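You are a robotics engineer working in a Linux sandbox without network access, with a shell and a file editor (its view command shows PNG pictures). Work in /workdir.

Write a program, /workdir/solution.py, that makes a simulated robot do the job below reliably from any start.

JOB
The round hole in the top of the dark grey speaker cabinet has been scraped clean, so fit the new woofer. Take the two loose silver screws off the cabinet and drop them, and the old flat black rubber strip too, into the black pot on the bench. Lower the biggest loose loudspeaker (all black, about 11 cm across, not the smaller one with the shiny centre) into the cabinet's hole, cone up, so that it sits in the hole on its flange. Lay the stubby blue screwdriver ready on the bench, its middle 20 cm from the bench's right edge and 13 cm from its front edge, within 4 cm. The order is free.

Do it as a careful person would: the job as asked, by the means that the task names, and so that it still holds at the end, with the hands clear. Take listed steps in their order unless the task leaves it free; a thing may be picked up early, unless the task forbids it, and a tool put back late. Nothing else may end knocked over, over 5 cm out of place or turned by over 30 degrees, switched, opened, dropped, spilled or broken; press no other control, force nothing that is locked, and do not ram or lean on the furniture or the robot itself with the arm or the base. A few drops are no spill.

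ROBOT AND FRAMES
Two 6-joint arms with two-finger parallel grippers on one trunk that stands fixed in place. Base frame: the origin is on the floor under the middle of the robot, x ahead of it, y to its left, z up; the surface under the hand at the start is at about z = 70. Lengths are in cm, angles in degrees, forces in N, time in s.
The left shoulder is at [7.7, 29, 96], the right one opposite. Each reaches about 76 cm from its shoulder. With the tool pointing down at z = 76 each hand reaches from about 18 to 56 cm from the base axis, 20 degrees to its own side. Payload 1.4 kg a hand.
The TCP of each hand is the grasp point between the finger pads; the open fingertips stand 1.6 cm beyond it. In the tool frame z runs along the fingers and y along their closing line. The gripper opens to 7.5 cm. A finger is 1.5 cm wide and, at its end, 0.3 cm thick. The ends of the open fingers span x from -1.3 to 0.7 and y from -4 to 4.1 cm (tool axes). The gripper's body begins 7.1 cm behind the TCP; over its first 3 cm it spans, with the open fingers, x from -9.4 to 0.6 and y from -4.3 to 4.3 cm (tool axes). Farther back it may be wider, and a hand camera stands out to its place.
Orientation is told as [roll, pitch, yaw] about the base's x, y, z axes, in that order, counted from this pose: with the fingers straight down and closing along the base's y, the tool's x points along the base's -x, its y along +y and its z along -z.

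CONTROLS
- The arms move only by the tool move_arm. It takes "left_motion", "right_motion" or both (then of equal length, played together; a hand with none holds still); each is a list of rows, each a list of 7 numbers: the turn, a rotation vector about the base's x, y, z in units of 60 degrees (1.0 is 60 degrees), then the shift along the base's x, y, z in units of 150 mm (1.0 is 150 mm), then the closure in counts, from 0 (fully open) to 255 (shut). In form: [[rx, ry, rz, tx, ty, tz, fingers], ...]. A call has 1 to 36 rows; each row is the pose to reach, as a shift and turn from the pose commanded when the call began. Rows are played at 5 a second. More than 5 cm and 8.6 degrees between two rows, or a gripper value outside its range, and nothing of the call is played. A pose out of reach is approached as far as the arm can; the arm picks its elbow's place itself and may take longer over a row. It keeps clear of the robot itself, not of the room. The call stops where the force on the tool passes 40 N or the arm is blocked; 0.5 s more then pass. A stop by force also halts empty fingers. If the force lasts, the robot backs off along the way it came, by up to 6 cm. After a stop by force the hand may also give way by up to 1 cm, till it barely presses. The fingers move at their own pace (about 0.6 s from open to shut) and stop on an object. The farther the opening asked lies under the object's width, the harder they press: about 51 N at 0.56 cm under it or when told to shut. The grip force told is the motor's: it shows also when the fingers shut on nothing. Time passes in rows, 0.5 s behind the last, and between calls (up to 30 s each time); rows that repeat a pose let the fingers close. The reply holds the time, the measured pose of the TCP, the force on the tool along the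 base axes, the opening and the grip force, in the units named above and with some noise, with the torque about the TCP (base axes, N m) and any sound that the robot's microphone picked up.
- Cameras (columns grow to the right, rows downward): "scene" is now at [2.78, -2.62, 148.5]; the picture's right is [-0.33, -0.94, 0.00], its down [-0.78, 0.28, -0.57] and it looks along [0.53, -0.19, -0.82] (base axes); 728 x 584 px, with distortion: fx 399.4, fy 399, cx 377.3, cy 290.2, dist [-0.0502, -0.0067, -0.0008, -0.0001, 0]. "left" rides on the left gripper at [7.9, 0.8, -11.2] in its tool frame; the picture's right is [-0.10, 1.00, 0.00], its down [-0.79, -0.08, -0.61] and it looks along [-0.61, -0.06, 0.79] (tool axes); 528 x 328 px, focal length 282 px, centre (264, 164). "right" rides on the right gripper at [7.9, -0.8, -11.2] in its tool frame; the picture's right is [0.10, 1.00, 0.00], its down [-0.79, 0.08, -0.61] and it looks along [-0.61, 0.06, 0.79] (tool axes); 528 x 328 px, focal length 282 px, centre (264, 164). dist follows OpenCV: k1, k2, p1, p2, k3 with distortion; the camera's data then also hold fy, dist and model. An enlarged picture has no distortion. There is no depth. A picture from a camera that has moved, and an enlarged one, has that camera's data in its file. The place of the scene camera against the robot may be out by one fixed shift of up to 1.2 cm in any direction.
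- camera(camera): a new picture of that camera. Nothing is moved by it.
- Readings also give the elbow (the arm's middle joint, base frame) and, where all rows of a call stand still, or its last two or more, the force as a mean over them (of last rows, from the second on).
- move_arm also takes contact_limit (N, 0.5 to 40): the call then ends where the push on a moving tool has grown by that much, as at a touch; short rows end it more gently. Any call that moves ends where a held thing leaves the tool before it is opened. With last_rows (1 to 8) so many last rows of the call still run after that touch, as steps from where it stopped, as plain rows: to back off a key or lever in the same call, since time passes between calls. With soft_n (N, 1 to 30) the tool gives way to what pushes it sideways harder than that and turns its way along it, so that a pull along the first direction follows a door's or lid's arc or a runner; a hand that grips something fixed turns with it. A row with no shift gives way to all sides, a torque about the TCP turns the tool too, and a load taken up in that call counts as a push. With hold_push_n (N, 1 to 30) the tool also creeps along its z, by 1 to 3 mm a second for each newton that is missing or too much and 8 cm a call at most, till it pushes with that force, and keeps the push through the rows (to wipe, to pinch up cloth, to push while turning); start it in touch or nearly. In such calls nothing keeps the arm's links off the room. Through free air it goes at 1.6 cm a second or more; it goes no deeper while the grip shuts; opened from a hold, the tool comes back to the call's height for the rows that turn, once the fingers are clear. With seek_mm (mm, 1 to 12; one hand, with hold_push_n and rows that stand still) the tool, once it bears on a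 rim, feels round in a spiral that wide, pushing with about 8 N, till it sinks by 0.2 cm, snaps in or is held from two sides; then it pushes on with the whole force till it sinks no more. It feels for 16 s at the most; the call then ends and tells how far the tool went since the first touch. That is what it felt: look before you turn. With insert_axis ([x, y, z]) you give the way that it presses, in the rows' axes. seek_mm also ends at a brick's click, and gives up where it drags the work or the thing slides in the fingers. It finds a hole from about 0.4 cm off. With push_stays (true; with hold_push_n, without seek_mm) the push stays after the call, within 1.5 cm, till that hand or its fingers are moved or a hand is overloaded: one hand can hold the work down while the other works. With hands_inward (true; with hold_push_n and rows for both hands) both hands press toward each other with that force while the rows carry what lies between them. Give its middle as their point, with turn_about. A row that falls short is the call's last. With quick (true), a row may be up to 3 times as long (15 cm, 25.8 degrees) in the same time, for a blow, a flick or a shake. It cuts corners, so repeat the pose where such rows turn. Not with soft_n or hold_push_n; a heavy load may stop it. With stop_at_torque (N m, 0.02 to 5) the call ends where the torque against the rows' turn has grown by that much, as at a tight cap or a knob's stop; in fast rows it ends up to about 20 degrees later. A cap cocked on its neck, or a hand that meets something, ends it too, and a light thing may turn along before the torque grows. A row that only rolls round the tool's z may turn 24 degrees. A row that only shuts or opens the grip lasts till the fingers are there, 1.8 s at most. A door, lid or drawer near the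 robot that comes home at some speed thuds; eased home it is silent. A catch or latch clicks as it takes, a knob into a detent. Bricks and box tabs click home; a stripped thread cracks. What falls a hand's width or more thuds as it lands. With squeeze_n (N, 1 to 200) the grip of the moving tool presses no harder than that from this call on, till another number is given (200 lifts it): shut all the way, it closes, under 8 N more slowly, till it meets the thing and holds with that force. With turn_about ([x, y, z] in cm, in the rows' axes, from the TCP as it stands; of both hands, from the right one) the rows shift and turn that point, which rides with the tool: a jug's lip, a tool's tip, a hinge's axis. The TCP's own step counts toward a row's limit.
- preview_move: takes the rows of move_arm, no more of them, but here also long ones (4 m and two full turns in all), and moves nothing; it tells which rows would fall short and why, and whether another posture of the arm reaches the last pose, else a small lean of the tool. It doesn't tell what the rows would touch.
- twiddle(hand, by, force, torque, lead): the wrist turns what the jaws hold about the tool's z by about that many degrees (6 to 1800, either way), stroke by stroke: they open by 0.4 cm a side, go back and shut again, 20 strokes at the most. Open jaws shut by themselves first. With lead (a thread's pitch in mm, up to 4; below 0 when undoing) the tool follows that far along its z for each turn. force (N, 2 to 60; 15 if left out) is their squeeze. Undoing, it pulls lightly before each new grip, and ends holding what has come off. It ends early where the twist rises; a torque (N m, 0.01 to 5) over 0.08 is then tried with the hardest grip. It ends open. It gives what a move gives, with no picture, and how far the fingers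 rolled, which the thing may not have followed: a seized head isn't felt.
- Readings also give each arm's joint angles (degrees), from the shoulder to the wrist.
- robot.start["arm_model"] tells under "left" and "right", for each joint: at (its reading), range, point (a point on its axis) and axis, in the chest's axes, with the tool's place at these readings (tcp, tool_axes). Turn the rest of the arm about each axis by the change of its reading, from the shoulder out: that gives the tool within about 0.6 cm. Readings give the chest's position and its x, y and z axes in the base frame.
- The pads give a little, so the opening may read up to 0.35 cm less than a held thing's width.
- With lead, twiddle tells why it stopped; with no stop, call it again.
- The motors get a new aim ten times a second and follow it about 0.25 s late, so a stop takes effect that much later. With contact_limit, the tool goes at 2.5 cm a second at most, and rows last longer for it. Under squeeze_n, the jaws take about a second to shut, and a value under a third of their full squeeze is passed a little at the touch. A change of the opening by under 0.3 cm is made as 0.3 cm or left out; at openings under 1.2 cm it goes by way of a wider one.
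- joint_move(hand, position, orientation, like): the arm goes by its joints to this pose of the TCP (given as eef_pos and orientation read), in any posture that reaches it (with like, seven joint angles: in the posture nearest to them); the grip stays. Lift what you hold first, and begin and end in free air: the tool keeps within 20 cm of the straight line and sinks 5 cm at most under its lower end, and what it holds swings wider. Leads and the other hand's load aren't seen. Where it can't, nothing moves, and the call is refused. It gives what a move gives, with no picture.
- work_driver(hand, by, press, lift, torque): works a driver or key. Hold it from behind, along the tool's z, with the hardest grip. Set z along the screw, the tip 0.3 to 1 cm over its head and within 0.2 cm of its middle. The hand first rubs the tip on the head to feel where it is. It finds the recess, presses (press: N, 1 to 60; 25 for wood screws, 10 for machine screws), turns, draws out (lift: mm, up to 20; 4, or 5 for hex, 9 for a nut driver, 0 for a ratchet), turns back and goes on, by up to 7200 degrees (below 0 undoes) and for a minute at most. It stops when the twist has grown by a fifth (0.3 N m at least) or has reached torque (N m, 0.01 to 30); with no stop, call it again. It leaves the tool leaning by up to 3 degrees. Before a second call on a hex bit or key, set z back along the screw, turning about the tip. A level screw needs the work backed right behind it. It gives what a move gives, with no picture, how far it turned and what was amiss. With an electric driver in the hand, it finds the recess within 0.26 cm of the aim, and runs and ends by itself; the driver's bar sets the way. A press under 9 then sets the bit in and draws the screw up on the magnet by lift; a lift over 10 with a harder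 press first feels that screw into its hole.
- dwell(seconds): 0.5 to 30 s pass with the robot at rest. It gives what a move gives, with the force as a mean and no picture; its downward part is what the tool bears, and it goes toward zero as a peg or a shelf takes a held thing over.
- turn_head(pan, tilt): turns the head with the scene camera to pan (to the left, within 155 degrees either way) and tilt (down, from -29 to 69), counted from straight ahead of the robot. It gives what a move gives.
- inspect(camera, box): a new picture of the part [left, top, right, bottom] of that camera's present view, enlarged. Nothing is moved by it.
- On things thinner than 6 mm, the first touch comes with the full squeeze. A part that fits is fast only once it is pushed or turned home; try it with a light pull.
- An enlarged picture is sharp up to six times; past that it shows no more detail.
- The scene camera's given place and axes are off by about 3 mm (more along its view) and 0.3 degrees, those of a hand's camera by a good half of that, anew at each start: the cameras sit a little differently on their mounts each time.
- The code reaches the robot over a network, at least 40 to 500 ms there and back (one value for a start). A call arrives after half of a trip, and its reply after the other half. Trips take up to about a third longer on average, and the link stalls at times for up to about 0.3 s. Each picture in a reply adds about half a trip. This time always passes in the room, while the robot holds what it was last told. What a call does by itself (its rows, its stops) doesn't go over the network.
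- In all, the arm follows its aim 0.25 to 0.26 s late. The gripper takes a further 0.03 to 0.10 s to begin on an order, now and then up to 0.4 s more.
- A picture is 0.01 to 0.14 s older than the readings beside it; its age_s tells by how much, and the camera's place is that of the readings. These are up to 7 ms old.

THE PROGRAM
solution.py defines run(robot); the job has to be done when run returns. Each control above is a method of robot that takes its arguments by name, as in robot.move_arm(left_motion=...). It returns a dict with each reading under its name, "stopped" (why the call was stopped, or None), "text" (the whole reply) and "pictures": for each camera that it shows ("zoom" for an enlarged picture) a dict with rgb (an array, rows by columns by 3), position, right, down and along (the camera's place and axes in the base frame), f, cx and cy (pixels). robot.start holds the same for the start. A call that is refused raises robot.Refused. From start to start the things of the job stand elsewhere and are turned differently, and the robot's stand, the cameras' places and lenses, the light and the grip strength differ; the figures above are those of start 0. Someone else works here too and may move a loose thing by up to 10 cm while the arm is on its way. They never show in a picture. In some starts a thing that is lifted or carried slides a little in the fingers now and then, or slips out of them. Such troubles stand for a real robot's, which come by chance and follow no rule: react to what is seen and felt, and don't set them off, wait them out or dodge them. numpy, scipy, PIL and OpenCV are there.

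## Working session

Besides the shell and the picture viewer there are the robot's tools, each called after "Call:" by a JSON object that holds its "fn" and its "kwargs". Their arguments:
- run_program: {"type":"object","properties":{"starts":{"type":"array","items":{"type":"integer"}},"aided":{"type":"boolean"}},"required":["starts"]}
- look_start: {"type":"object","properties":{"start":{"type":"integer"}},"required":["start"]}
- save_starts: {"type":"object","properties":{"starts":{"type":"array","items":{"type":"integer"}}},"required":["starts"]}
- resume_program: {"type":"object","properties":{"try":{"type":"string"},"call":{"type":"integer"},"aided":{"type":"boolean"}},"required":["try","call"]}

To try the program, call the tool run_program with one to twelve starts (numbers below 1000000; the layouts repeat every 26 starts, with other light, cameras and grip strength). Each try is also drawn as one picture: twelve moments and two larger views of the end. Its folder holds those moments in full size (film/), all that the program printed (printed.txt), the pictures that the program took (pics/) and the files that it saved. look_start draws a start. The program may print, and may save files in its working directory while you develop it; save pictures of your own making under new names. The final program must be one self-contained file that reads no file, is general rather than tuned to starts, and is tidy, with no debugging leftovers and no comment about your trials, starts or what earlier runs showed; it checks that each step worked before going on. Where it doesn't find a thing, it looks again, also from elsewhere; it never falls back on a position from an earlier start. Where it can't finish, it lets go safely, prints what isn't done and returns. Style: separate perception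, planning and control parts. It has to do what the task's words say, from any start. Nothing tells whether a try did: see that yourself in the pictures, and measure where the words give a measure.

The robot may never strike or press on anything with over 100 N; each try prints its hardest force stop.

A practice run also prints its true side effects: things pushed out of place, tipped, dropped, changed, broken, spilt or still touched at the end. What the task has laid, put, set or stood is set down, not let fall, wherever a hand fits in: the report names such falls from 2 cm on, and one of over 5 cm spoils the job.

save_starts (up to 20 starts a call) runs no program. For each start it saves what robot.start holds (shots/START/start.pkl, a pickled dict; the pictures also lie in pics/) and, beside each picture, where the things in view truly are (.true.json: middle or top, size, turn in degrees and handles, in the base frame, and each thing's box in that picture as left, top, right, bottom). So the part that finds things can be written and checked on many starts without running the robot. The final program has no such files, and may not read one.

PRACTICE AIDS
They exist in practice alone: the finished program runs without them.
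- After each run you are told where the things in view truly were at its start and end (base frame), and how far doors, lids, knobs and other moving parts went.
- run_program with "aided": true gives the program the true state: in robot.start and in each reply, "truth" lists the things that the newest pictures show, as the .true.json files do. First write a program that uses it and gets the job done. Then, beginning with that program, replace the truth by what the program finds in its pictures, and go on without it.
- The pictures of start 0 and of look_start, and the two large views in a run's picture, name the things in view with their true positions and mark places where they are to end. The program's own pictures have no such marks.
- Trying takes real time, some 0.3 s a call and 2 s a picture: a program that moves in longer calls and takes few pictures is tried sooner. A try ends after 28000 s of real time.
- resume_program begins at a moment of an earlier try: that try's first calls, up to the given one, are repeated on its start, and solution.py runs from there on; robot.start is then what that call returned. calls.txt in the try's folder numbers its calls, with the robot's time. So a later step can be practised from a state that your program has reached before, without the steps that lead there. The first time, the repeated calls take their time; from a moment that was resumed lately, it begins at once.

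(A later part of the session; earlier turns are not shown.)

```bash
cd /workdir; cat src/3_planning.py
```

```text
# --------------------------------------------------------------------------
# Planning: from poses of things to poses and paths of a hand
# --------------------------------------------------------------------------

SCREW_GAP, STRIP_GAP, WOOFER_GAP, DRIVER_GAP, FULL_GAP = 2.6, 3.2, 2.8, 5.6, 7.5
FINGER_CORNER = np.array([0.6, 0.0, 1.6])    # the lowest point of leaning fingers
CLEAR_SIGHT = turn("y", -19) @ UP            # from the hand's camera past the fingertips
WOOFER_SOLIDS = [(circle(EAR_RADIUS, 12), 0.5), (circle(MAGNET_RADIUS, 8) - WOOFER_HEIGHT * UP, 0.5)]


@dataclass
class Scene:
    """The bench, and the poses of the things as last seen."""
    bench: Bench = None
    poses: dict = field(default_factory=dict)

    def in_front(self, points):
        """Which points are in the free part of the bench, in front of the cabinet."""
        return (self.poses["cabinet"].p - points) @ heading(self.bench.yaw) > 9

    def blocks(self):
        shapes = {"pot": ((0, 0, 0), (0, 0), POT_RING + 0.2),
                  "woofer": ((0, 0, 0), (0, 0), EAR_RADIUS),
                  "screwdriver": ((0, 0, DRIVER_RADIUS), (3.1, 0), DRIVER_RADIUS),
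                  "cabinet": ((np.mean(CABINET_X), 0, 0), (np.ptp(CABINET_X) / 2, CABINET_HALF_WIDTH), 0)}
        blocks = {name: Block(self.poses[name] @ Pose.level(top), half_size, radius)
                  for name, (top, half_size, radius) in shapes.items() if name in self.poses}
        blocks["plate"] = PLATE
        blocks["trunk"] = Block(Pose.level((-2, 0, 170)), (7, 7))
        blocks["bench"] = Block(Pose.level((0, 0, BENCH_Z)), radius=200)
        if "cabinet" in self.poses:
            cabinet = self.poses["cabinet"]
            for x, y in CABINET_FEET:
                blocks["foot", x, y] = Block(cabinet @ Pose.level((x, y, FOOT_HEIGHT)), radius=FOOT_RADIUS)
            back = at_height(cabinet.p + 42 * heading(self.bench.yaw), BENCH_Z + 10)
            blocks["back of the bench"] = Block(Pose.level(back, self.bench.yaw), (50, 100))
        return blocks


@dataclass
class Space:
    """The room that an arm has. Its fingers and load may come near the blocks named in touching."""
    hand: str
    blocks: dict
    gap: float
    touching: tuple = ()
    load: tuple = ()

    def clearances(self, angles):
        """How far the arm, and the fingers with their load, are from the nearest block."""
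        joints, tool = skeleton(self.hand, angles)
        fingers = finger_solids(tool, self.gap) + [(tool.apply(points), radius) for points, radius in self.load]
        least = []
        for solids, ignored in ((arm_solids(joints, tool), ()), (fingers, self.touching)):
            points = np.vstack([points for points, _ in solids])
            radii = np.concatenate([np.full(len(points), radius) for points, radius in solids])
            least.append(min((block.distance(points) - radii).min()
                             for name, block in self.blocks.items() if name not in ignored))
        return np.array(least)

    def strain(self, *poses):
        """A cost that grows as the poses come near joint limits and obstacles; infinite beyond them."""
        postures = [posture(self.hand, pose) for pose in poses]
        margin = min(map(joint_margin, postures))
        if margin < 2:
            return np.inf
        arm, fingers = np.min([self.clearances(angles) for angles in postures], axis=0)
        return 10 / min(margin, 20) + 2 / min(arm, 4) + 0.7 / min(fingers, 2) if min(arm, fingers) > 0.1 else np.inf

    def route(self, start, goal):
        """Tool poses from start to goal, straight in the joints or by way of one other posture.

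        A load is kept as level as can be.
        """
        ends = np.array([posture(self.hand, start), posture(self.hand, goal)])
        first, last = map(self.clearances, ends)
        detours = np.random.default_rng(0).normal(0, 1, (150, 6)) * np.linspace(0, 45, 150)[:, None] * (1, 1, 1, 1, 1, 0)
        best, least = None, np.inf
        for via in (ends.mean(0) + detours).clip(*(JOINT_LIMITS + (6, -6)).T):
            cost = length(ends - via).sum() / 100
            if cost < least:
                postures = np.vstack([np.linspace(ends[0], via, 10)[:-1], np.linspace(via, ends[1], 10)])
                path = [skeleton(self.hand, angles)[1] for angles in postures]
                if self.load:
                    path = [unrolled(pose) for pose in path]
                    postures = [posture(self.hand, pose) for pose in path]
                    cost += 4 * max(abs(pose.R[2, 2]) for pose in path) + max(0, -min(map(joint_margin, postures)))
                for angles, pose in zip(postures, path):
                    wanted = np.minimum(first + 0.3 * length(pose.p - start.p), last + 0.3 * length(pose.p - goal.p))
                    if cost < least:
                        cost += np.sum((wanted.clip(max=4.5) - self.clearances(angles)).clip(0) ** 2)
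                if cost < least:
                    best, least = path, cost
        return best[1:-1] + [goal]


def cheapest(options, what):
    """The plan of least cost among (cost, plan) pairs."""
    cost, plan = min(options, key=lambda option: option[0], default=(np.inf, None))
    if not np.isfinite(cost):
        raise Failed(f"no way to {what}")
    return plan


def tool_at(point, axes, tool_point=FINGERTIP):
    """The tool pose that brings one of its points to point."""
    return Pose(point - axes @ tool_point, axes)


def viewing(point, axes, distance):
    return tool_at(point, axes, CAMERA + distance * CLEAR_SIGHT)


def unrolled(pose):
    """The pose rolled about the fingers till its x is level."""
    return pose @ Pose.level((0, 0, 0), wrap(bearing((pose.R[2, 1], -pose.R[2, 0])), 180))


def backed_off(pose, distance):
    return pose.shifted(-distance * pose.R[:, 2])


def parking(hand):
    return Pose(np.array([15.0, 52.0 * SIDE[hand], 104.0]), tool_axes(68 * SIDE[hand], 22))


def facing(hand, point):
    return bearing(point - shoulder(hand))


def plan_overlook(scene, hand, point, azimuth, distance):
    """A pose from which the hand's camera looks at point as steeply as the arm allows."""
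    space = Space(hand, scene.blocks(), SCREW_GAP)
    poses = {lean: viewing(point, tool_axes(azimuth, lean), distance) for lean in range(20, 65, 5)}
    return cheapest(((space.strain(pose) + lean / 20, pose) for lean, pose in poses.items()), "look closely")


def plan_look_down(scene, point):
    """A hand, and a pose from which its camera looks steeply down at a point of the bench."""
    def options():
        for hand, azimuth, lean in product(SIDE, range(0, 360, 15), (-15, 0)):
            pose = viewing(point, tool_axes(azimuth, lean), 25)
            yield Space(hand, scene.blocks(), FULL_GAP).strain(pose) - pose.apply(CAMERA)[0] / 5, (hand, pose)

    return cheapest(options(), "look at the bench")


def screw_grasp(screw, axes):
    """Fingers on both sides of the head, their corner just above the ground."""
    return tool_at(screw.head + 0.45 * at_height(axes[:, 2], 0) - (0.9 if screw.upright else 0) * UP, axes, FINGER_CORNER)


def plan_screw(scene, screw, others):
    """The hand and its axes for taking a screw."""
    blocks = scene.blocks() | {other: Block(Pose.level(other.head), radius=0.4) for other in others}

    def options():
        for hand in SIDE:
            dropping = drop_cost(scene, hand)
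            space = Space(hand, blocks, SCREW_GAP, ("cabinet", "bench"))
            for skew, lean in product(range(-40, 41, 10), range(20, 71, 3)):
                grasp = screw_grasp(screw, tool_axes(facing(hand, screw.head) + skew, lean))
                yield dropping + space.strain(grasp, grasp.shifted(3 * UP)) + lean / 15 + abs(skew) / 50, (hand, grasp.R)

    return cheapest(options(), "reach the screw")


def plan_strip(scene, strip):
    """The hand and its pose in the strip's frame."""
    def options():
        for hand in SIDE:
            dropping = drop_cost(scene, hand)
            space = Space(hand, scene.blocks(), STRIP_GAP, ("bench",))
            for end, lean, along in product((0, 180), range(-30, 31, 10), (-1.5, 0, 1.5)):
                grip = tool_at(np.array([along, 0, 0]), tool_axes(end, lean))
                grasp = strip @ grip
                strain = space.strain(grasp, viewing(strip.p, grasp.R, 25))
                yield dropping + strain + abs(lean + 10) / 30 + abs(along) / 2, (hand, grip)

    return cheapest(options(), "reach the strip")


def over_pot(pot, axes):
    return tool_at(pot.p + 7 * UP - 6 * at_height(axes[:, 2], 0), axes)


def drop_options(scene, hand):
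    """Costs and tool axes for letting something go in the pot's mouth."""
    pot, space = scene.poses["pot"], Space(hand, scene.blocks(), 2.0, ("pot",))
    for skew, lean in product(range(-45, 46, 15), range(20, 51, 5)):
        axes = tool_axes(facing(hand, pot.p) + skew, lean)
        strain = space.strain(over_pot(pot, axes), tool_at(pot.p - 2 * UP, axes))
        yield strain + abs(lean - 30) / 30 + abs(skew) / 100, axes


def drop_cost(scene, hand):
    return min(cost for cost, _ in drop_options(scene, hand)) + length(scene.poses["pot"].p - shoulder(hand)) / 20


def ear_grip(ear, skew, lean, roll):
    """The tool in the woofer's frame, one finger above an ear and one below."""
    return tool_at(WOOFER_RADIUS * heading(ear) - 0.12 * UP, tool_axes(ear + 180 + skew, lean, roll), (-0.3, 0, 0.7))


def woofer_in_hand(skew, roll):
    """The woofer in the tool's frame, once the fingers have drawn its flange flat between them."""
    return ear_grip(0, skew, 90, roll).inverse().shifted(0.35 * UP)


def woofer_load(skew, roll):
    return tuple((woofer_in_hand(skew, roll).apply(points), radius) for points, radius in WOOFER_SOLIDS)


def woofer_view(woofer, grasp):
    """A pose behind and above the grasp from which the hand's camera sees the whole flange."""
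    dip = Rotation.from_rotvec(30 * unit(np.cross(UP, grasp.R[:, 2])), degrees=True).as_matrix()
    return viewing(woofer.p, dip @ grasp.R, 31)


def seating_options(scene, hand, skew, roll):
    """Costs and tool poses that hold the woofer in the hole, its far side on the panel."""
    cabinet = scene.poses["cabinet"]
    space = Space(hand, scene.blocks(), 1.0, ("cabinet", "woofer"))
    for azimuth, lean in product(range(-120, 121, 5), (80, 83, 86)):
        seat = tool_at(cabinet.p + 0.9 * UP, tool_axes(azimuth, lean, roll), woofer_in_hand(skew, roll).p)
        yield space.strain(seat, seat.shifted(10 * UP), backed_off(seat, 3)) + (86 - lean) / 10, seat


def plan_woofer(scene, woofer):
    """The hand, its skew and roll and its pose in the woofer's frame, such that it can also seat the woofer."""
    def options():
        for hand, skew, roll in product(SIDE, range(-30, 31, 10), (-90, 90)):
            seating = min(cost for cost, _ in seating_options(scene, hand, skew, roll))
            space = Space(hand, scene.blocks(), WOOFER_GAP, ("woofer",))
            for ear, lean in product(range(0, 360, 90), range(50, 81, 5)):
                grip = ear_grip(ear, skew, lean, roll)
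                grasp = woofer @ grip
                strain = space.strain(grasp, backed_off(grasp, 3), woofer_view(woofer, grasp),
                                      grasp.shifted(5 * UP), grasp.shifted(10 * UP))
                yield seating + strain + ((80 - lean) / 15) ** 2 + (skew / 20) ** 2, (hand, skew, roll, grip)

    return cheapest(options(), "take the woofer to the cabinet")


def laying_options(scene, hand, grip, goal):
    space = Space(hand, scene.blocks(), DRIVER_GAP, ("bench", "screwdriver"))
    for yaw in range(0, 360, 15):
        pose = Pose.level(at_height(goal, BENCH_Z + DRIVER_RADIUS), yaw) @ grip
        yield (space.strain(pose, pose.shifted(5 * UP)) + abs(wrap(yaw - scene.poses["screwdriver"].yaw)) / 400,
               pose)


def plan_screwdriver(scene, screwdriver, goal):
    """The hand and its pose in the screwdriver's frame, such that it can also lay it at goal."""
    def options():
        for hand, end, lean, cant in product(SIDE, (0, 180), range(-30, 31, 15), (-20, -10, 0, 10, 20)):
            grip = tool_at(np.array([DRIVER_HANDLE, 0, 0]), turn("x", cant) @ tool_axes(end, lean), (-0.3, 0, 0.7))
            grasp = screwdriver @ grip
            space = Space(hand, scene.blocks(), DRIVER_GAP, ("bench", "screwdriver"))
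            cost = space.strain(grasp, viewing(screwdriver.p, grasp.R, 22)) + abs(lean) / 60 + abs(cant) / 20
            if np.isfinite(cost):
                yield cost + min(cost for cost, _ in laying_options(scene, hand, grip, goal)), (hand, grip)

    return cheapest(options(), "move the screwdriver")
```

```bash
cd /workdir; cat src/5_skills.py; cat dev/hook.py dev/r_woofer.py dev/build.sh dev/sub.py
```

```text
# --------------------------------------------------------------------------
# Skills: looking round, and the steps of the job
# --------------------------------------------------------------------------

AHEAD = Pose.level((45, 0, BENCH_Z))
HEAD_TURNS = ((0, 52), (-25, 60), (25, 60))


class Worker:
    def __init__(self, robot):
        self.rig, self.scene = Rig(robot), Scene()
        self.poses = self.scene.poses

    def travel(self, arm, goal, pace=1.0, touching=(), load=()):
        space = Space(arm.hand, self.scene.blocks(), arm.gap, touching, load)
        arm.follow(space.route(arm.pose, goal), pace)

    def park(self):
        for arm in self.rig.arms.values():
            if length(arm.pose.p - parking(arm.hand).p) > 5:
                self.travel(arm, parking(arm.hand))

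    def head_views(self):
        self.park()
        for pan, tilt in HEAD_TURNS:
            self.rig.turn_head(pan, tilt)
            yield self.rig.look("scene")

    def survey(self):
        view = next(self.head_views())
        pot, hole = find_ring(view, POT, POT_RING, AHEAD, 60), find_ring(view, HOLE, HOLE_RING, AHEAD, 60)
        self.poses["pot"] = pot
        if not self.scene.bench:
            self.scene.bench = Bench(bench_yaw(view, pot.p))
        if hole:
            self.cabinet_view = self.rig.look_closely("scene", hole.p, 13)
            hole = fit_ring(self.cabinet_view, hole, HOLE_RING)
            self.poses["cabinet"] = Pose.level(hole.p, cabinet_yaw(self.cabinet_view, hole.p))
        for name, pattern in (("woofer", WOOFER), ("strip", STRIP), ("screwdriver", DRIVER)):
            pose = next(find_on_bench(view, pattern, AHEAD.p, 50, self.scene.in_front), None)
            if pose:
                self.poses[name] = pose

    def take_screw(self):
        self.survey()
        cabinet = self.poses["cabinet"]
        screw, *others = screws_on_cabinet(self.cabinet_view, cabinet)
        hand, axes = plan_screw(self.scene, screw, others)
        arm = self.rig.arms[hand]
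        arm.open(SCREW_GAP)
        self.travel(arm, plan_overlook(self.scene, hand, (cabinet.p + screw.head) / 2, bearing(axes[:, 2]), 28))
        on_cabinet = cabinet.local(screw.head)
        seen = fit_ring(self.rig.look_closely(hand, cabinet.p, 9), cabinet, HOLE_RING, reach=3.5)
        if not seen:
            raise Failed("the cabinet is not where it was")
        arm.move(viewing(seen.apply(on_cabinet), axes, 16.5), 0.4)
        view = self.rig.look_closely(hand, seen.apply(on_cabinet), 3)
        head = sight_screw(view, seen.apply(on_cabinet), 1.5)
        if head is None:
            raise Failed("the screw is not where it was")
        seen = seen @ Pose.level((0, 0, 0), bearing(seen.local(head)) - bearing(on_cabinet))
        head = view.origin + unit(head - view.origin) * length(seen.apply(on_cabinet) - view.origin)
        arm.move(backed_off(screw_grasp(replace(screw, head=head), axes), 2).shifted(0.7 * UP), 0.2)
        arm.move(screw_grasp(replace(screw, head=head), axes), 0.15, pace=0.15)
        self.rig.look_closely(hand, head, 3)
        try:
            arm.grip(0.08, 1.6)
        finally:
            self.rig.look_closely(hand, head, 3)
            arm.shift(4 * UP - 3 * axes[:, 2])
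        return arm

    def drop_in_pot(self, arm):
        axes = cheapest(drop_options(self.scene, arm.hand), "reach the pot")
        self.travel(arm, over_pot(self.poses["pot"], axes))
        pot = fit_ring(self.rig.look(arm.hand), self.poses["pot"], POT_RING, reach=3.5)
        if not pot:
            raise Failed("the pot is not where it was")
        arm.move(tool_at(pot.p + 4 * UP, axes), 0.5)
        arm.move(tool_at(pot.p - 2 * UP, axes), 0.5, tries=1)
        self.rig.look(arm.hand)
        arm.open(arm.gap + 1.5)
        arm.shift(9 * UP)

    def take_strip(self):
        self.survey()
        strip = self.poses["strip"]
        hand, grip = plan_strip(self.scene, strip)
        arm = self.rig.arms[hand]
        arm.open(STRIP_GAP)
        self.travel(arm, viewing(strip.p, (strip @ grip).R, 25))
        seen = next(find_on_bench(self.rig.look(hand), STRIP, strip.p, 4), None)
        if not seen:
            raise Failed("the strip is not where it was")
        grasp = Pose.level(seen.p, strip.yaw + wrap(seen.yaw - strip.yaw, 180)) @ grip
        arm.move(backed_off(grasp, 2), 0.3)
        self.rig.look(hand)
        arm.touch()
        self.rig.look(hand)
        try:
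            arm.grip(0.08, 1.8)
        finally:
            arm.shift(6 * UP)
        return arm

    def take_woofer(self):
        self.survey()
        woofer = find_woofer(self.rig.look_closely("scene", self.poses["woofer"].p, 10), self.poses["woofer"].p)
        if not woofer:
            raise Failed("no woofer")
        woofer = self.poses["woofer"] = Pose.level(at_height(woofer.p, WOOFER.z), woofer.yaw)
        hand, skew, roll, grip = plan_woofer(self.scene, woofer)
        arm = self.rig.arms[hand]
        arm.open(WOOFER_GAP)
        self.travel(arm, woofer_view(woofer, woofer @ grip))
        seen = fit_woofer(self.rig.look_closely(hand, woofer.p, 9), woofer, yaw_reach=12)
        if not seen:
            raise Failed("the woofer is not where it was")
        grasp = Pose((seen @ grip).p, (woofer @ grip).R)
        self.travel(arm, backed_off(grasp, 3), 0.6)
        arm.settle(backed_off(grasp, 3), 0.3)
        arm.move(grasp, 0.3, pace=0.2, tries=2)
        self.rig.look(hand)
        try:
            arm.grip(0.08, 0.8)
        except Failed:
            arm.open(WOOFER_GAP)
            arm.follow([backed_off(grasp, 5)])
            raise
        self.rig.look(hand)
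        arm.shift(13 * UP, pace=0.3)
        self.rig.look(hand)
        return arm, skew, roll

    def held_woofer(self, arm, skew, roll):
        """The woofer's pose in the head camera, and its skew in the fingers, between which it may have swivelled."""
        view = self.rig.look_closely("scene", arm.pose.apply(woofer_in_hand(skew, roll).p), 11)
        for swivel in (0, -25, 25, -50, 50, -75, 75):
            felt = arm.pose @ woofer_in_hand(skew + swivel, roll)
            seen = fit_woofer(view, felt, yaw_reach=15, tilt_doubt=4)
            if seen:
                return seen, skew + swivel - wrap(seen.yaw - felt.yaw)
        raise Failed("the woofer can't be seen in the fingers")

    def seat_woofer(self, arm, skew, roll):
        del self.poses["woofer"]
        for _ in range(2):
            planned_skew = skew
            seat = cheapest(seating_options(self.scene, arm.hand, skew, roll), "seat the woofer")
            self.travel(arm, seat.shifted(12 * UP), pace=0.5, load=woofer_load(skew, roll))
            arm.move(seat.shifted(9 * UP), 0.7, pace=0.3)
            seen, skew = self.held_woofer(arm, skew, roll)
            if abs(skew - planned_skew) < 15:
                break
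        for height in (6.5, 3.5, 0.9):
            goal = tool_at(self.poses["cabinet"].p + height * UP, seat.R, arm.pose.local(seen.p))
            arm.move(goal, 0.4, pace=0.2, tries=2)
            seen, skew = self.held_woofer(arm, skew, roll)
        self.rig.look(arm.hand)
        arm.shift(-2.5 * UP, pace=0.15)
        self.rig.look(arm.hand)
        arm.open(1.3)
        self.rig.look(arm.hand)
        arm.shift(-4 * at_height(seat.R[:, 2], 0), pace=0.08)
        self.rig.look(arm.hand)
        arm.shift(6 * UP - 2 * seat.R[:, 2])
        self.rig.look_closely("scene", seen.p, 10)
# ---- development hook
import sys as _sys, functools as _ft, time as _time
_sys.path.insert(0,'/workdir/dev')
np.set_printoptions(precision=2,suppress=True,linewidth=200)
_log=open('log.txt','w'); _n=[0]; _T={}; _rig=[None]
def _p(*a): print(*a,file=_log,flush=True)
def _f(x):
    if isinstance(x,Pose): return f'<{x.p} y{x.yaw:.0f} t{x.tilt:.1f}>'
    if isinstance(x,Screw): return f'S{x.head}{x.upright}'
    if isinstance(x,(list,tuple)): return '('+' '.join(map(_f,x))+')'
    if isinstance(x,np.ndarray) and x.shape==(3,3): return f'az{bearing(x[:,2]):.0f}/{np.degrees(np.arccos(np.clip(-x[2,2],-1,1))):.0f}'
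    if isinstance(x,float): return f'{x:.2f}'
    return str(x) if x is None or isinstance(x,(str,int,np.ndarray,np.bool_)) else '.'
def _wrap(f,name):
    @_ft.wraps(f)
    def g(*a,**k):
        if name.startswith('Worker'): _p('##',name)
        try: r=f(*a,**k)
        except Failed as e: _p('  !!',name,e); raise
        if hasattr(r,'__next__') and not name.startswith('Worker'): r=list(r); _p('  ',name,'->',len(r),_f(r[:1])); return iter(r)
        if not name.startswith('Worker'): _p('  ',name,_f(a),'->',_f(r))
        return r
    return g
for _k in list(globals()):
    if _k.startswith(('plan_','find_','sight_','screws_on')) or _k in('fit_ring','fit_woofer','bench_yaw'): globals()[_k]=_wrap(globals()[_k],_k)
for _k,_v in list(vars(Worker).items()):
    if callable(_v) and _k not in('__init__','travel','park','head_views'): setattr(Worker,_k,_wrap(_v,'Worker.'+_k))
_call=Rig.call
def _c(self,control,**a):
    _rig[0]=self; _n[0]+=1; r=_call(self,control,**a)
    if control=='move_arm':
        h='left' if 'left_motion' in a else 'right'; P=self.arms[h].pose; m=a[h+'_motion']
        _p(f'   [{_n[0]}] {h[0]} {len(m)}r',np.array(m[-1][3:6])*15,'->',P.p,_f(P.R),'F',r[h+'_ft_force'],'gap',r[h+'_finger_gap'],r['stopped'] or '',*[k for k in a if 'motion' not in k],*[l for l in r['text'].split('\n') if 'sound' in l.lower()])
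    else:
        _p(f'   [{_n[0]}]',control,a.get('camera',''))
        for t in r.get('truth') or []:
            if any(w in t['name'] for w in('screw','strip','four-inch','pot','subwoofer')) and 'centre' in t:
                v=(t['centre'],t.get('yaw'),t.get('tilt'))
                if v not in _T.setdefault(t['name'],[v]): _p('       TRUE',t['name'],*v)
                _T[t['name']].append(v)
    return r
Rig.call=_c
def run(robot):
    w=Worker(robot)
    try:
        w.seat_woofer(*w.take_woofer()); w.park()
    except Failed as e: print(e)
#!/bin/bash
# build.sh [hook.py] : joins the parts; with a hook, appends it for development
cd /workdir; python3 - "$@" <<'P'
import glob,sys
s='\n\n'.join(open(f).read() for f in sorted(glob.glob('src/[0-9]*.py')))
open('dev/main.py','w').write(s)
open('solution.py','w').write(s+''.join('\n\n'+open(f).read() for f in sys.argv[1:]))
P
import glob
def sub(f,*pairs):
    f=glob.glob(f'/workdir/src/{f}*.py')[0] if len(str(f))<3 else f
    s=open(f).read()
    for a,b in pairs:
        assert s.count(a)==1,(f,a[:60],s.count(a)); s=s.replace(a,b)
    open(f,'w').write(s)
def put(f,start,new):
    "replace the top-level (or same-indent) definition beginning with start"
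    import re
    f=glob.glob(f'/workdir/src/{f}*.py')[0]; s=open(f).read(); assert s.count('\n'+start)==1,(f,start,s.count('\n'+start))
    i=s.index('\n'+start)+1; ind=len(start)-len(start.lstrip())
    m=re.compile(r'\n\n+(?= {0,%d}\S)'%ind).search(s,i); j=m.start() if m else len(s.rstrip())
    open(f,'w').write(s[:i]+new.strip('\n')+s[j:])
```

```bash
cd /workdir; cat runs/017_start38/log.txt | cut -c1-260; echo; cat runs/017_start40/log.txt | cut -c1-220; ls runs/017_start38 runs/017_start38/film
```

```text
## Worker.take_woofer
## Worker.survey
   [1] l 22r [-14.6   36.3    2.81] -> [ 15.06  51.96 104.14] az68/22 F [0.8, 0.8, 0.9] gap 7.5 
   [2] r 23r [-15.67 -38.46   2.78] -> [ 14.93 -51.96 104.16] az-69/22 F [1.1, -1.1, 1.6] gap 7.5 
   [3] turn_head 
   [4] camera scene
   fit_ring (. <[50.66 19.91 78.5 ] y0 t0.0> 5.10) -> <[50.66 19.9  78.5 ] y-0 t0.1>
   find_ring (. . 5.10 <[45.  0. 70.] y0 t0.0> 60) -> <[50.66 19.9  78.5 ] y-0 t0.1>
   fit_ring (. <[68.31 -7.92 86.9 ] y0 t0.0> 5.50) -> <[68.34 -7.89 86.9 ] y0 t1.9>
   find_ring (. . 5.50 <[45.  0. 70.] y0 t0.0> 60) -> <[68.34 -7.89 86.9 ] y0 t1.9>
   bench_yaw (. [50.66 19.9  78.5 ]) -> -0.50
   [5] inspect scene
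       TRUE old screw [66.2, -1.8, 87.6] -90.0 0
   fit_ring (. <[68.34 -7.89 86.9 ] y0 t1.9> 5.50) -> <[68.   -7.94 87.1 ] y-0 t0.9>
   find_on_bench -> 6 (<[44.75  0.66 74.8 ] y0 t0.0>)
   find_on_bench -> 6 (<[33.4  20.72 70.2 ] y129 t0.0>)
   find_on_bench -> 3 (<[ 46.51 -20.    71.95] y-172 t0.0>)
   [6] inspect scene
   find_on_bench -> 1 (<[44.78  0.62 74.8 ] y0 t0.0>)
   fit_woofer (. <[44.78  0.62 74.8 ] y0 t0.0>) -> <[44.58  0.73 75.11] y47 t0.1>
   find_woofer (. [44.75  0.66 74.8 ]) -> <[44.58  0.73 75.11] y47 t0.1>
   plan_woofer (. <[44.58  0.73 74.8 ] y47 t0.0>) -> (right 20 -90 <[-0.51  6.17  0.12] y-160 t110.0>)
   [7] r 2r [0. 0. 0.] -> [ 14.92 -51.94 104.16] az-68/22 F [1.1, 0.4, -0.1] gap 2.85 
   [8] r 20r [27.12 20.08 -6.78] -> [ 41.56 -32.02  97.37] az-60/25 F [-3.8, -2.3, -0.9] gap 2.85 
   [9] r 20r [-8.78 35.42 -9.13] -> [33.19  3.52 88.39] az-23/40 F [-1.5, -4.8, -0.3] gap 2.85 
   [10] camera right
   [11] inspect right
   fit_woofer (. <[44.58  0.73 74.8 ] y47 t0.0>) -> <[44.77  1.53 75.37] y48 t2.2>
   [12] r 14r [  4.07   2.85 -12.16] -> [37.24  6.33 76.34] az-24/70 F [-1.1, -9.7, 3.4] gap 2.85 
   [13] r 3r [0.08 0.16 0.5 ] -> [37.41  6.45 76.21] az-23/70 F [0.8, 10.4, -4.8] gap 2.85 
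   [14] r 3r [-0.11 -0.02  0.25] -> [37.24  6.22 76.2 ] az-23/70 F [1.0, 3.4, -1.4] gap 2.85 
   [15] r 3r [0.03 0.14 0.33] -> [37.21  6.26 76.37] az-23/70 F [0.9, 5.7, -3.7] gap 2.85 
   [16] r 3r [ 0.07 -0.02  0.  ] -> [37.22  6.31 76.77] az-23/70 F [-0.4, -11.3, 3.1] gap 2.85 
   [17] r 9r [ 2.87 -1.02 -0.61] -> [40.02  5.35 75.94] az-23/70 F [-0.9, 2.7, -1.7] gap 2.85 
   [18] r 3r [-0.24 -0.05 -0.47] -> [39.94  5.41 75.94] az-23/70 F [1.0, 4.8, -0.8] gap 2.85 
   [19] r 3r [-0.06 -0.14 -0.35] -> [39.96  5.4  75.73] az-23/70 F [1.3, 3.2, -1.0] gap 2.85 
   [20] camera right
   [21] r 3r [0. 0. 0.] -> [40.37  5.17 77.18] az-23/74 F [0.9, 2.4, 1.2] gap 0.18 
   [22] camera right
       TRUE new four-inch woofer [45.3, -0.1, 73.1] 92.0 15
   [23] r 21r [ 0.06  0.13 13.81] -> [39.45  5.41 85.42] az-23/65 F [0.2, 0.3, -6.8] gap 0.18 
   [24] camera right
       TRUE new four-inch woofer [43.6, 0.9, 79.9] 90.0 26
## Worker.seat_woofer
   [25] r 25r [ 9.39 10.02 21.84] -> [ 49.06  16.28 105.57] az14/68 F [3.2, 7.7, -4.1] gap 0.18 
   [26] r 25r [13.21 -6.21  3.99] -> [61.39  9.3  99.86] az37/63 F [0.4, 1.6, -1.4] gap 0.18 stopped in row 25 (right hand): the arm was blocked; the commanded pose is now the measured one
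  !! Worker.seat_woofer the right arm was stopped: stopped in row 25 (right hand): the arm was blocked; the commanded pose is now the measured one

## Worker.take_woofer
## Worker.survey
   [1] l 23r [-15.44  37.98   2.72] -> [ 14.9   52.14 104.14] az69/22 F [2.2, 1.5, 2.8] gap 7.49 
   [2] r 21r [-14.19 -35.48   2.77] -> [ 14.99 -51.99 104.12] az-68/22 F [2.2, -0.3, -0.6] gap 7.49 
   [3] turn_head 
   [4] camera scene
   fit_ring (. <[47.55 23.93 78.5 ] y0 t0.0> 5.10) -> <[47.53 23.88 78.5 ] y0 t0.1>
   find_ring (. . 5.10 <[45.  0. 70.] y0 t0.0> 60) -> <[47.53 23.88 78.5 ] y0 t0.1>
   fit_ring (. <[64.5  -8.08 86.9 ] y0 t0.0> 5.50) -> <[64.49 -8.09 86.9 ] y0 t2.2>
   find_ring (. . 5.50 <[45.  0. 70.] y0 t0.0> 60) -> <[64.49 -8.09 86.9 ] y0 t2.2>
   bench_yaw (. [47.53 23.88 78.5 ]) -> -0.83
   [5] inspect scene
       TRUE old screw [61.2, -1.8, 87.6] -90.0 0
   fit_ring (. <[64.49 -8.09 86.9 ] y0 t2.2> 5.50) -> <[64.3  -8.18 86.93] y0 t1.2>
   find_on_bench -> 3 (<[ 27.89 -14.    74.8 ] y0 t0.0>)
   find_on_bench -> 3 (<[36.08  9.19 70.2 ] y81 t0.0>)
   find_on_bench -> 1 (<[ 43.6  -19.31  71.95] y-72 t0.0>)
   [6] inspect scene
   find_on_bench -> 1 (<[ 27.43 -14.03  74.8 ] y0 t0.0>)
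   fit_woofer (. <[ 27.43 -14.03  74.8 ] y0 t0.0>) -> <[ 27.52 -13.97  74.85] y36 t0.1>
   find_woofer (. [ 27.89 -14.    74.8 ]) -> <[ 27.52 -13.97  74.85] y36 t0.1>
   plan_woofer (. <[ 27.52 -13.97  74.8 ] y36 t0.0>) -> (left 20 -90 <[6.17 0.51 0.12] y110 t110.0>)
   [7] l 2r [0. 0. 0.] -> [ 14.89  52.13 104.1 ] az69/22 F [0.2, 2.7, 1.9] gap 2.84 
   [8] l 35r [ 17.12 -55.45 -16.04] -> [32.08 -3.22 88.38] az-124/40 F [0.9, 0.3, 0.8] gap 2.84 
   [9] camera left
   [10] inspect left
   fit_woofer (. <[ 27.52 -13.97  74.8 ] y36 t0.0>) -> <[ 26.87 -15.59  74.47] y34 t3.6>
   [11] l 14r [  1.32  -6.09 -12.69] -> [33.24 -9.58 75.66] az-124/70 F [-6.5, 1.3, 2.8] gap 2.84 
   [12] l 9r [-1.64 -2.46 -0.5 ] -> [ 31.65 -11.74  74.41] az-124/70 F [4.3, -1.7, -3.3] gap 2.84 
   [13] l 3r [0.03 0.03 0.27] -> [ 31.52 -11.71  74.49] az-124/70 F [7.7, -2.2, -4.0] gap 2.84 
   [14] l 3r [0.28 0.02 0.27] -> [ 31.57 -11.67  74.62] az-124/70 F [3.6, -1.5, -2.0] gap 2.84 
   [15] camera left
   [16] l 3r [0. 0. 0.] -> [ 31.52 -12.11  76.66] az-125/73 F [2.3, -1.3, 0.0] gap 0.14 
   [17] camera left
       TRUE new four-inch woofer [27.0, -14.5, 73.1] -9.0 15
       TRUE subwoofer cabinet [65.7, -7.4, 80.8] -54.0 0
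   [18] l 21r [ 0.  0. 13.] -> [ 32.09 -11.41  84.36] az-123/65 F [0.4, -1.1, -7.1] gap 0.14 
   [19] camera left
       TRUE new four-inch woofer [27.9, -13.1, 79.3] -9.0 27
## Worker.seat_woofer
   [20] l 32r [ 5.08 -8.8  27.22] -> [ 37.41 -21.37 112.12] az-110/92 F [-0.4, -0.9, -4.5] gap 0.14 
   [21] l 32r [ 25.31  18.18 -12.99] -> [62.19 -2.58 97.79] az-54/83 F [2.4, -1.4, -5.0] gap 0.14 
   [22] l 6r [-0.32  0.58 -1.02] -> [61.97 -1.97 97.05] az-55/86 F [3.0, -1.2, -3.2] gap 0.14 
## Worker.held_woofer
   [23] inspect scene
       TRUE old screw [65.7, 0.1, 87.6] -90.0 0
       TRUE old screw [61.2, -1.9, 87.6] -90.0 0
       TRUE new four-inch woofer [64.0, -7.9, 92.5] 60.0 10
   fit_woofer (. <[64.31 -8.1  96.71] y105 t4.2>) -> <[64.68 -7.59 94.96] y105 t9.8>
   [24] l 6r [-0.57 -0.88 -1.85] -> [61.47 -2.48 95.35] az-55/86 F [-0.4, 0.4, -3.2] gap 0.14 
## Worker.held_woofer
   [25] inspect scene
       TRUE new four-inch woofer [63.7, -8.0, 90.8] 60.0 10
   fit_woofer (. <[63.73 -8.63 95.  ] y105 t4.2>) -> <[64.27 -7.75 93.37] y105 t9.9>
   [26] l 9r [ 0.03 -0.43 -2.91] -> [61.25 -2.78 91.89] az-55/85 F [-4.4, 1.8, -2.0] gap 0.14 
   [27] l 3r [ 0.17 -0.09  0.35] -> [61.33 -2.79 92.  ] az-55/86 F [-4.8, 1.8, -2.8] gap 0.14 
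   [28] l 3r [ 0.04 -0.11  0.24] -> [61.5  -2.99 92.4 ] az-55/86 F [-1.9, 1.1, -5.1] gap 0.14 
## Worker.held_woofer
   [29] inspect scene
       TRUE new four-inch woofer [63.8, -8.6, 87.8] 60.0 10
   fit_woofer (. <[63.8  -9.13 92.08] y105 t3.9>) -> <[64.34 -8.26 90.41] y105 t9.4>
   [30] l 8r [ 0.18  0.21 -2.34] -> [61.71 -2.87 90.42] az-55/87 F [0.6, -0.9, -3.7] gap 0.14 
   [31] l 3r [-0.24 -0.13 -0.47] -> [61.55 -3.04 90.39] az-55/87 F [0.7, -0.1, -3.6] gap 0.14 
   [32] l 3r [ 0.07  0.21 -0.37] -> [61.61 -2.96 90.36] az-55/87 F [-0.4, -0.3, -3.5] gap 0.14 
## Worker.held_woofer
   [33] inspect scene
       TRUE old screw [61.2, -1.9, 87.6] -90.0 2
       TRUE new four-inch woofer [63.8, -8.7, 85.9] 60.0 9
   fit_woofer (. <[63.9  -9.11 90.14] y105 t3.0>) -> <[64.44 -8.35 88.51] y105 t8.6>
   [34] camera left
   [35] l 10r [ 0.14 -0.05 -2.19] -> [61.94 -2.92 89.83] az-55/90 F [-7.1, 1.4, 1.0] gap 0.14 
   [36] camera left
       TRUE old screw [61.2, -2.2, 87.1] -63.0 80
       TRUE new four-inch woofer [64.5, -8.6, 85.7] 60.0 6
   [37] l 2r [0. 0. 0.] -> [61.87 -2.91 90.4 ] az-55/91 F [-4.4, 1.1, -0.4] gap 1.3 
   [38] camera left
       TRUE new four-inch woofer [64.5, -8.6, 85.6] 60.0 7
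   [39] l 24r [-2.19  3.53  1.31] -> [59.69  0.07 92.37] az-56/94 F [5.1, -1.8, -3.0] gap 1.26 
   [40] camera left
       TRUE old screw [61.1, -2.1, 87.1] -75.0 80
       TRUE new four-inch woofer [64.0, -8.7, 84.8] 65.0 0
   [41] l 10r [-1.31  1.59  6.66] -> [58.4   1.69 99.44] az-56/95 F [3.9, -1.4, -2.2] gap 1.26 
   [42] inspect scene
   [43] l 22r [-2.16 42.46  3.31] -> [ 56.4   44.2  102.83] az1/63 F [2.1, 0.4, -0.1] gap 1.26 
   [44] l 22r [-41.49   7.74   1.74] -> [ 14.89  52.21 105.08] az66/22 F [0.5, 1.3, -0.8] gap 1.26 
runs/017_start38:
calls.txt
film
film.png
log.txt
pics
printed.txt
solution.py

runs/017_start38/film:
00_0s.png
01_5s.png
02_11s.png
03_12s.png
04_25s.png
05_34s.png
06_48s.png
07_53s.png
08_58s.png
09_66s.png
10_72s.png
11_72s.png
```

View /workdir/runs/017_start38/film.png

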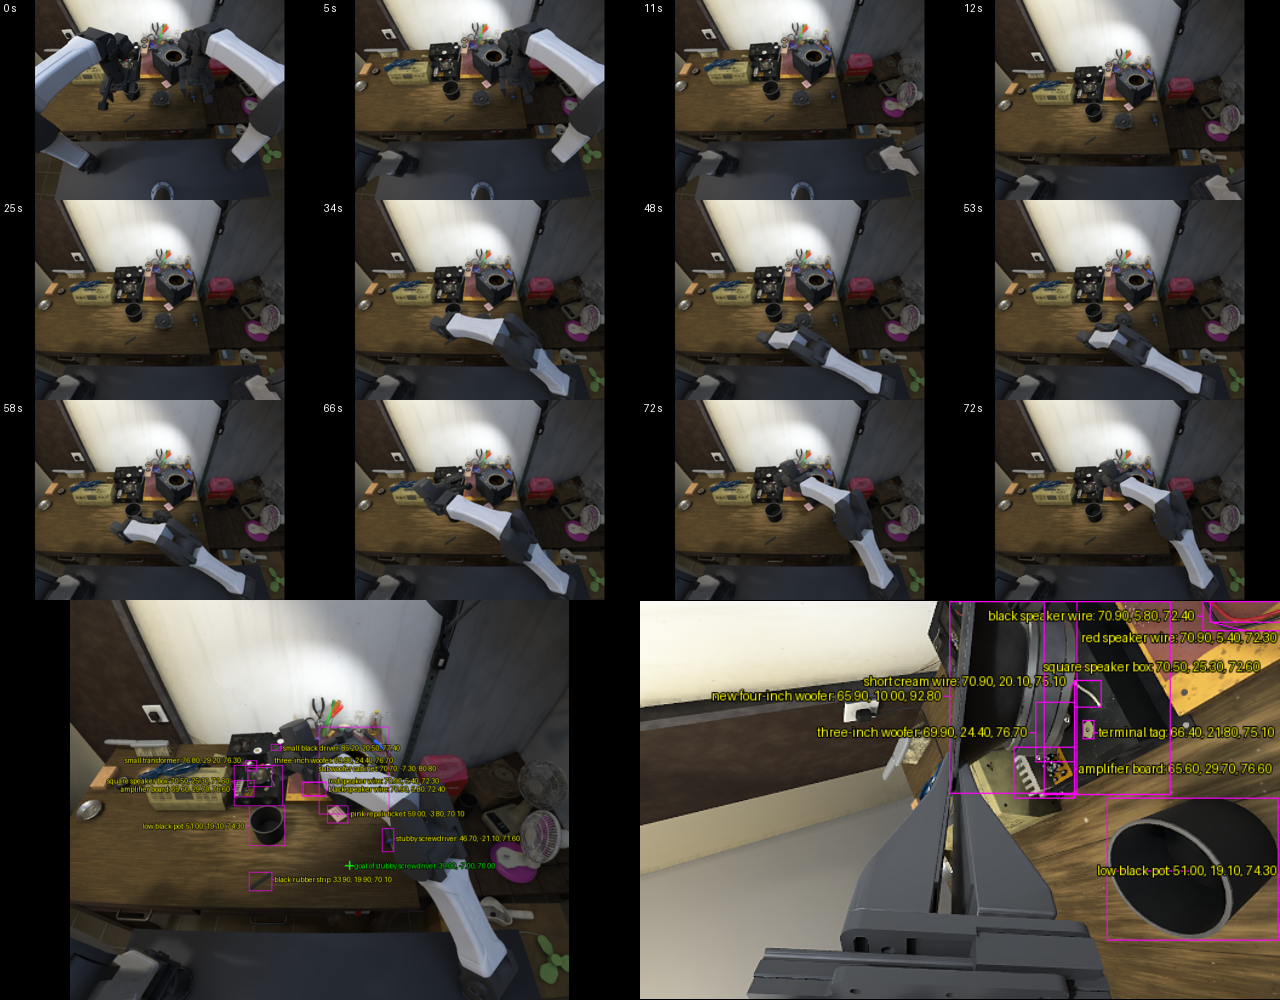

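```bash
cd /workdir; cat dev/mont.py; ls runs/017_start40/pics; cat runs/017_start38/calls.txt | tail -5; cat dev/why.py dev/t_plan.py dev/truth.py
```

```text
import sys,cv2,numpy as np
# mont.py out cols width gamma files...
out,cols,w,g=sys.argv[1],int(sys.argv[2]),int(sys.argv[3]),float(sys.argv[4])
ims=[]
for f in sys.argv[5:]:
    i=cv2.imread(f); i=cv2.resize(i,(w,int(i.shape[0]*w/i.shape[1])),interpolation=cv2.INTER_AREA if w<i.shape[1] else cv2.INTER_CUBIC)
    i=(255*(i/255.)**g).astype(np.uint8)
    cv2.putText(i,f.replace('runs/','').replace('pics/','')[-34:],(4,14),0,.45,(0,255,255),1); ims.append(i)
while len(ims)%cols: ims.append(np.zeros((2,w,3),np.uint8))
rows=[]
for k in range(0,len(ims),cols):
    r=ims[k:k+cols]; h=max(i.shape[0] for i in r)
    rows.append(np.hstack([np.pad(i,((0,h-i.shape[0]),(0,0),(0,0))) for i in r]))
cv2.imwrite(out,np.vstack(rows))
000_left.json
000_left.png
000_right.json
000_right.png
000_scene.json
000_scene.png
006_scene.json
006_scene.png
007_zoom.json
007_zoom.png
008_zoom.json
008_zoom.png
013_left.json
013_left.png
014_zoom.json
014_zoom.png
020_left.json
020_left.png
023_left.json
023_left.png
026_left.json
026_left.png
032_zoom.json
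032_zoom.png
035_zoom.json
035_zoom.png
040_zoom.json
040_zoom.png
045_zoom.json
045_zoom.png
046_left.json
046_left.png
049_left.json
049_left.png
051_left.json
051_left.png
054_left.json
054_left.png
056_zoom.json
056_zoom.png
22 53.1 s camera
23 58.2 s move_arm
24 58.5 s camera
25 65.8 s move_arm
26 72.2 s move_arm
import sys; sys.path.insert(0,'/workdir/dev')
from t_plan import *
def why(sp,pose):
    q=posture(sp.hand,pose); m=np.minimum(q-JOINT_LIMITS[:,0],JOINT_LIMITS[:,1]-q); j,t=skeleton(sp.hand,q); r=[]
    for n,(p,rad) in zip(['body','cam','motor','wrist','fore','f','f'],arm_solids(j,t)+finger_solids(t,sp.gap)):
        for b,B in sp.blocks.items():
            if n=='f' and b in sp.touching: continue
            r.append((round((B.distance(p)-rad).min(),1),n,str(b)[:18]))
    return f'm{m.min():.0f}@{m.argmin()} '+' '.join(f'{a}:{n}-{b}' for a,n,b in sorted(r)[:2])
if __name__=='__main__':
  for s in (0,10):
    F=full(s); sc=scene_of(F); S=Screw(at_height(F['screws'][1],88.2),86.9,True)
    for az in (-55,-45,-35,-25,-10):
        for lean in range(45,75,5):
            w=why(Space('left',sc.blocks(),2.8,('cabinet','bench')),screw_grasp(S,tool_axes(az,lean)))
            if not w.startswith('m-'): print(s,az,lean,w); break
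  F=full(6); sc=scene_of(F); P=Pose.level(*F['strip'])
  for end in (0,180):
    for lean in (-20,-10,0,10):
        g=P@tool_at(np.zeros(3),tool_axes(end,lean)); sp=Space('left',sc.blocks(),3.2,('bench',)); print(end,lean,why(sp,g),'|',why(sp,viewing(P.p,g.R,25)))
import sys,time; sys.path.insert(0,'/workdir/dev')
import main
from main import *; from truth import full
np.set_printoptions(precision=0,suppress=True,linewidth=170)
last=[0]
def ch(options,what):
    c,p=min(options,key=lambda o:o[0]); last[0]=c
    if not np.isfinite(c): raise Failed(what)
    return p
main.cheapest=ch
def azl(R): return f'{bearing(R[:,2]):.0f}/{np.degrees(np.arccos(-R[2,2])):.0f}'
def scene_of(F):
    sc=Scene(Bench(F['yaw']),dict(cabinet=Pose.level(F['hole'],36+F['yaw']),pot=Pose.level(at_height(F['pot'][0],POT_Z)),woofer=Pose.level(at_height(F['woofer'][0],74.8),F['woofer'][1]+45)))
    if F['driver']: sc.poses['screwdriver']=Pose.level(*F['driver'])
    return sc
if __name__=='__main__':
  for s in range(26):
    F=full(s); out=f'{s}'; t=time.time()
    if not F['pot'] or not F['woofer']: continue
    sc=scene_of(F)
    S=[Screw(at_height(p,88.2),86.9,True) for p in F['screws']]
    def tr(n,f):
        global out
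        try: r=f(); out+=f' |{n} {r} c{last[0]:.1f}'
        except (Failed,TypeError,KeyError) as e: out+=f' |{n} FAIL {type(e).__name__}'
    def scr(i): h,R=plan_screw(sc,S[i],S[i+1:]); c=last[0]; d=ch(drop_options(sc,h),''); last[0]=c; return h[0]+azl(R)
    def stp(): P=Pose.level(*F['strip']); h,g=plan_strip(sc,P); c=last[0]; d=ch(drop_options(sc,h),''); last[0]=c; return h[0]+azl((P@g).R)
    def wf():
        P=sc.poses['woofer']; h,k,r,g=plan_woofer(sc,P); c,seat=min(seating_options(sc,h,k,r),key=lambda o:o[0])
        return f'{h[0]}{r} {azl((P@g).R)} sk{wrap(bearing(g.R[:,2]),90):.0f}>{azl(seat.R)} {c:.1f}'
    def dr(): P=sc.poses['screwdriver']; sc.poses.pop('woofer'); h,g=plan_screwdriver(sc,P,F['goal']); return h[0]+azl((P@g).R)
    tr('s',lambda:scr(0)); tr('s',lambda:scr(1)); tr('T',stp); tr('W',wf); tr('D',dr); print(out,round(time.time()-t))
import json,glob,pickle
def truth(s):
    T={}
    for f in glob.glob(f'/workdir/shots/{s}/pics/*.true.json'):
        for t in json.load(open(f))['things']:
            T.setdefault(t['name'],t)
    return T
if __name__=='__main__':
    names={}
    for s in range(26):
        for n,t in truth(s).items(): names.setdefault(n,[]).append((s,t))
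    for n,l in names.items():
        print('==',n,len(l))
        for s,t in l:
            print('  ',s,t.get('centre',t.get('top')),t.get('size'),t.get('yaw'),t.get('tilt'),t.get('foot_top_z'),t.get('handles',''))
import numpy as np
def full(s):
    "true places of layout s%26"
    T=truth(s%26); yaw=-45. if s%26==2 else 0.
    c,n=np.cos(np.radians(yaw)),np.sin(np.radians(yaw)); R=np.array([[c,-n,0],[n,c,0],[0,0,1]])
    if 'repair bench top' in T: o=np.array(T['repair bench top']['top'])-R@[56.5,34.8,70]
    elif 'iron socket switch' in T: o=np.array(T['iron socket switch']['centre'])-R@[22.2,-10,61.1]
    else: o=np.array(T['round woofer hole']['top'])-R@[63.8,-8.7,82.3]
    f=lambda p:R@p+o
    g=lambda n:(np.array(T[n]['centre']),T[n]['yaw']) if n in T else None
    return dict(yaw=yaw,hole=f([63.8,-8.7,86.9]),cab=f([65.7,-7.3,86.9]),screws=[f([61.2,-1.8,87.6]),f([65.7,.2,87.6])],corner=f([21,-27.2,70]),goal=f([34,-7.2,70]),
      woofer=g('new four-inch woofer'),strip=g('black rubber strip'),driver=g('stubby screwdriver'),pot=g('low black pot'),f=f)
def which(start):
    best=None
    for s in range(26):
        S=pickle.load(open(f'/workdir/shots/{s}/start.pkl','rb'))
        d=sum(np.abs(np.array(S[k])-start[k]).sum() for k in ('left_eef_pos','right_eef_pos'))
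        if 'truth' in start: d=np.abs(np.array([t for t in start['truth'] if 'strip' in t['name']][0]['centre'])-full(s)['strip'][0]).sum()
        if best is None or d<best[0]: best=(d,s)
    return best[1]
```

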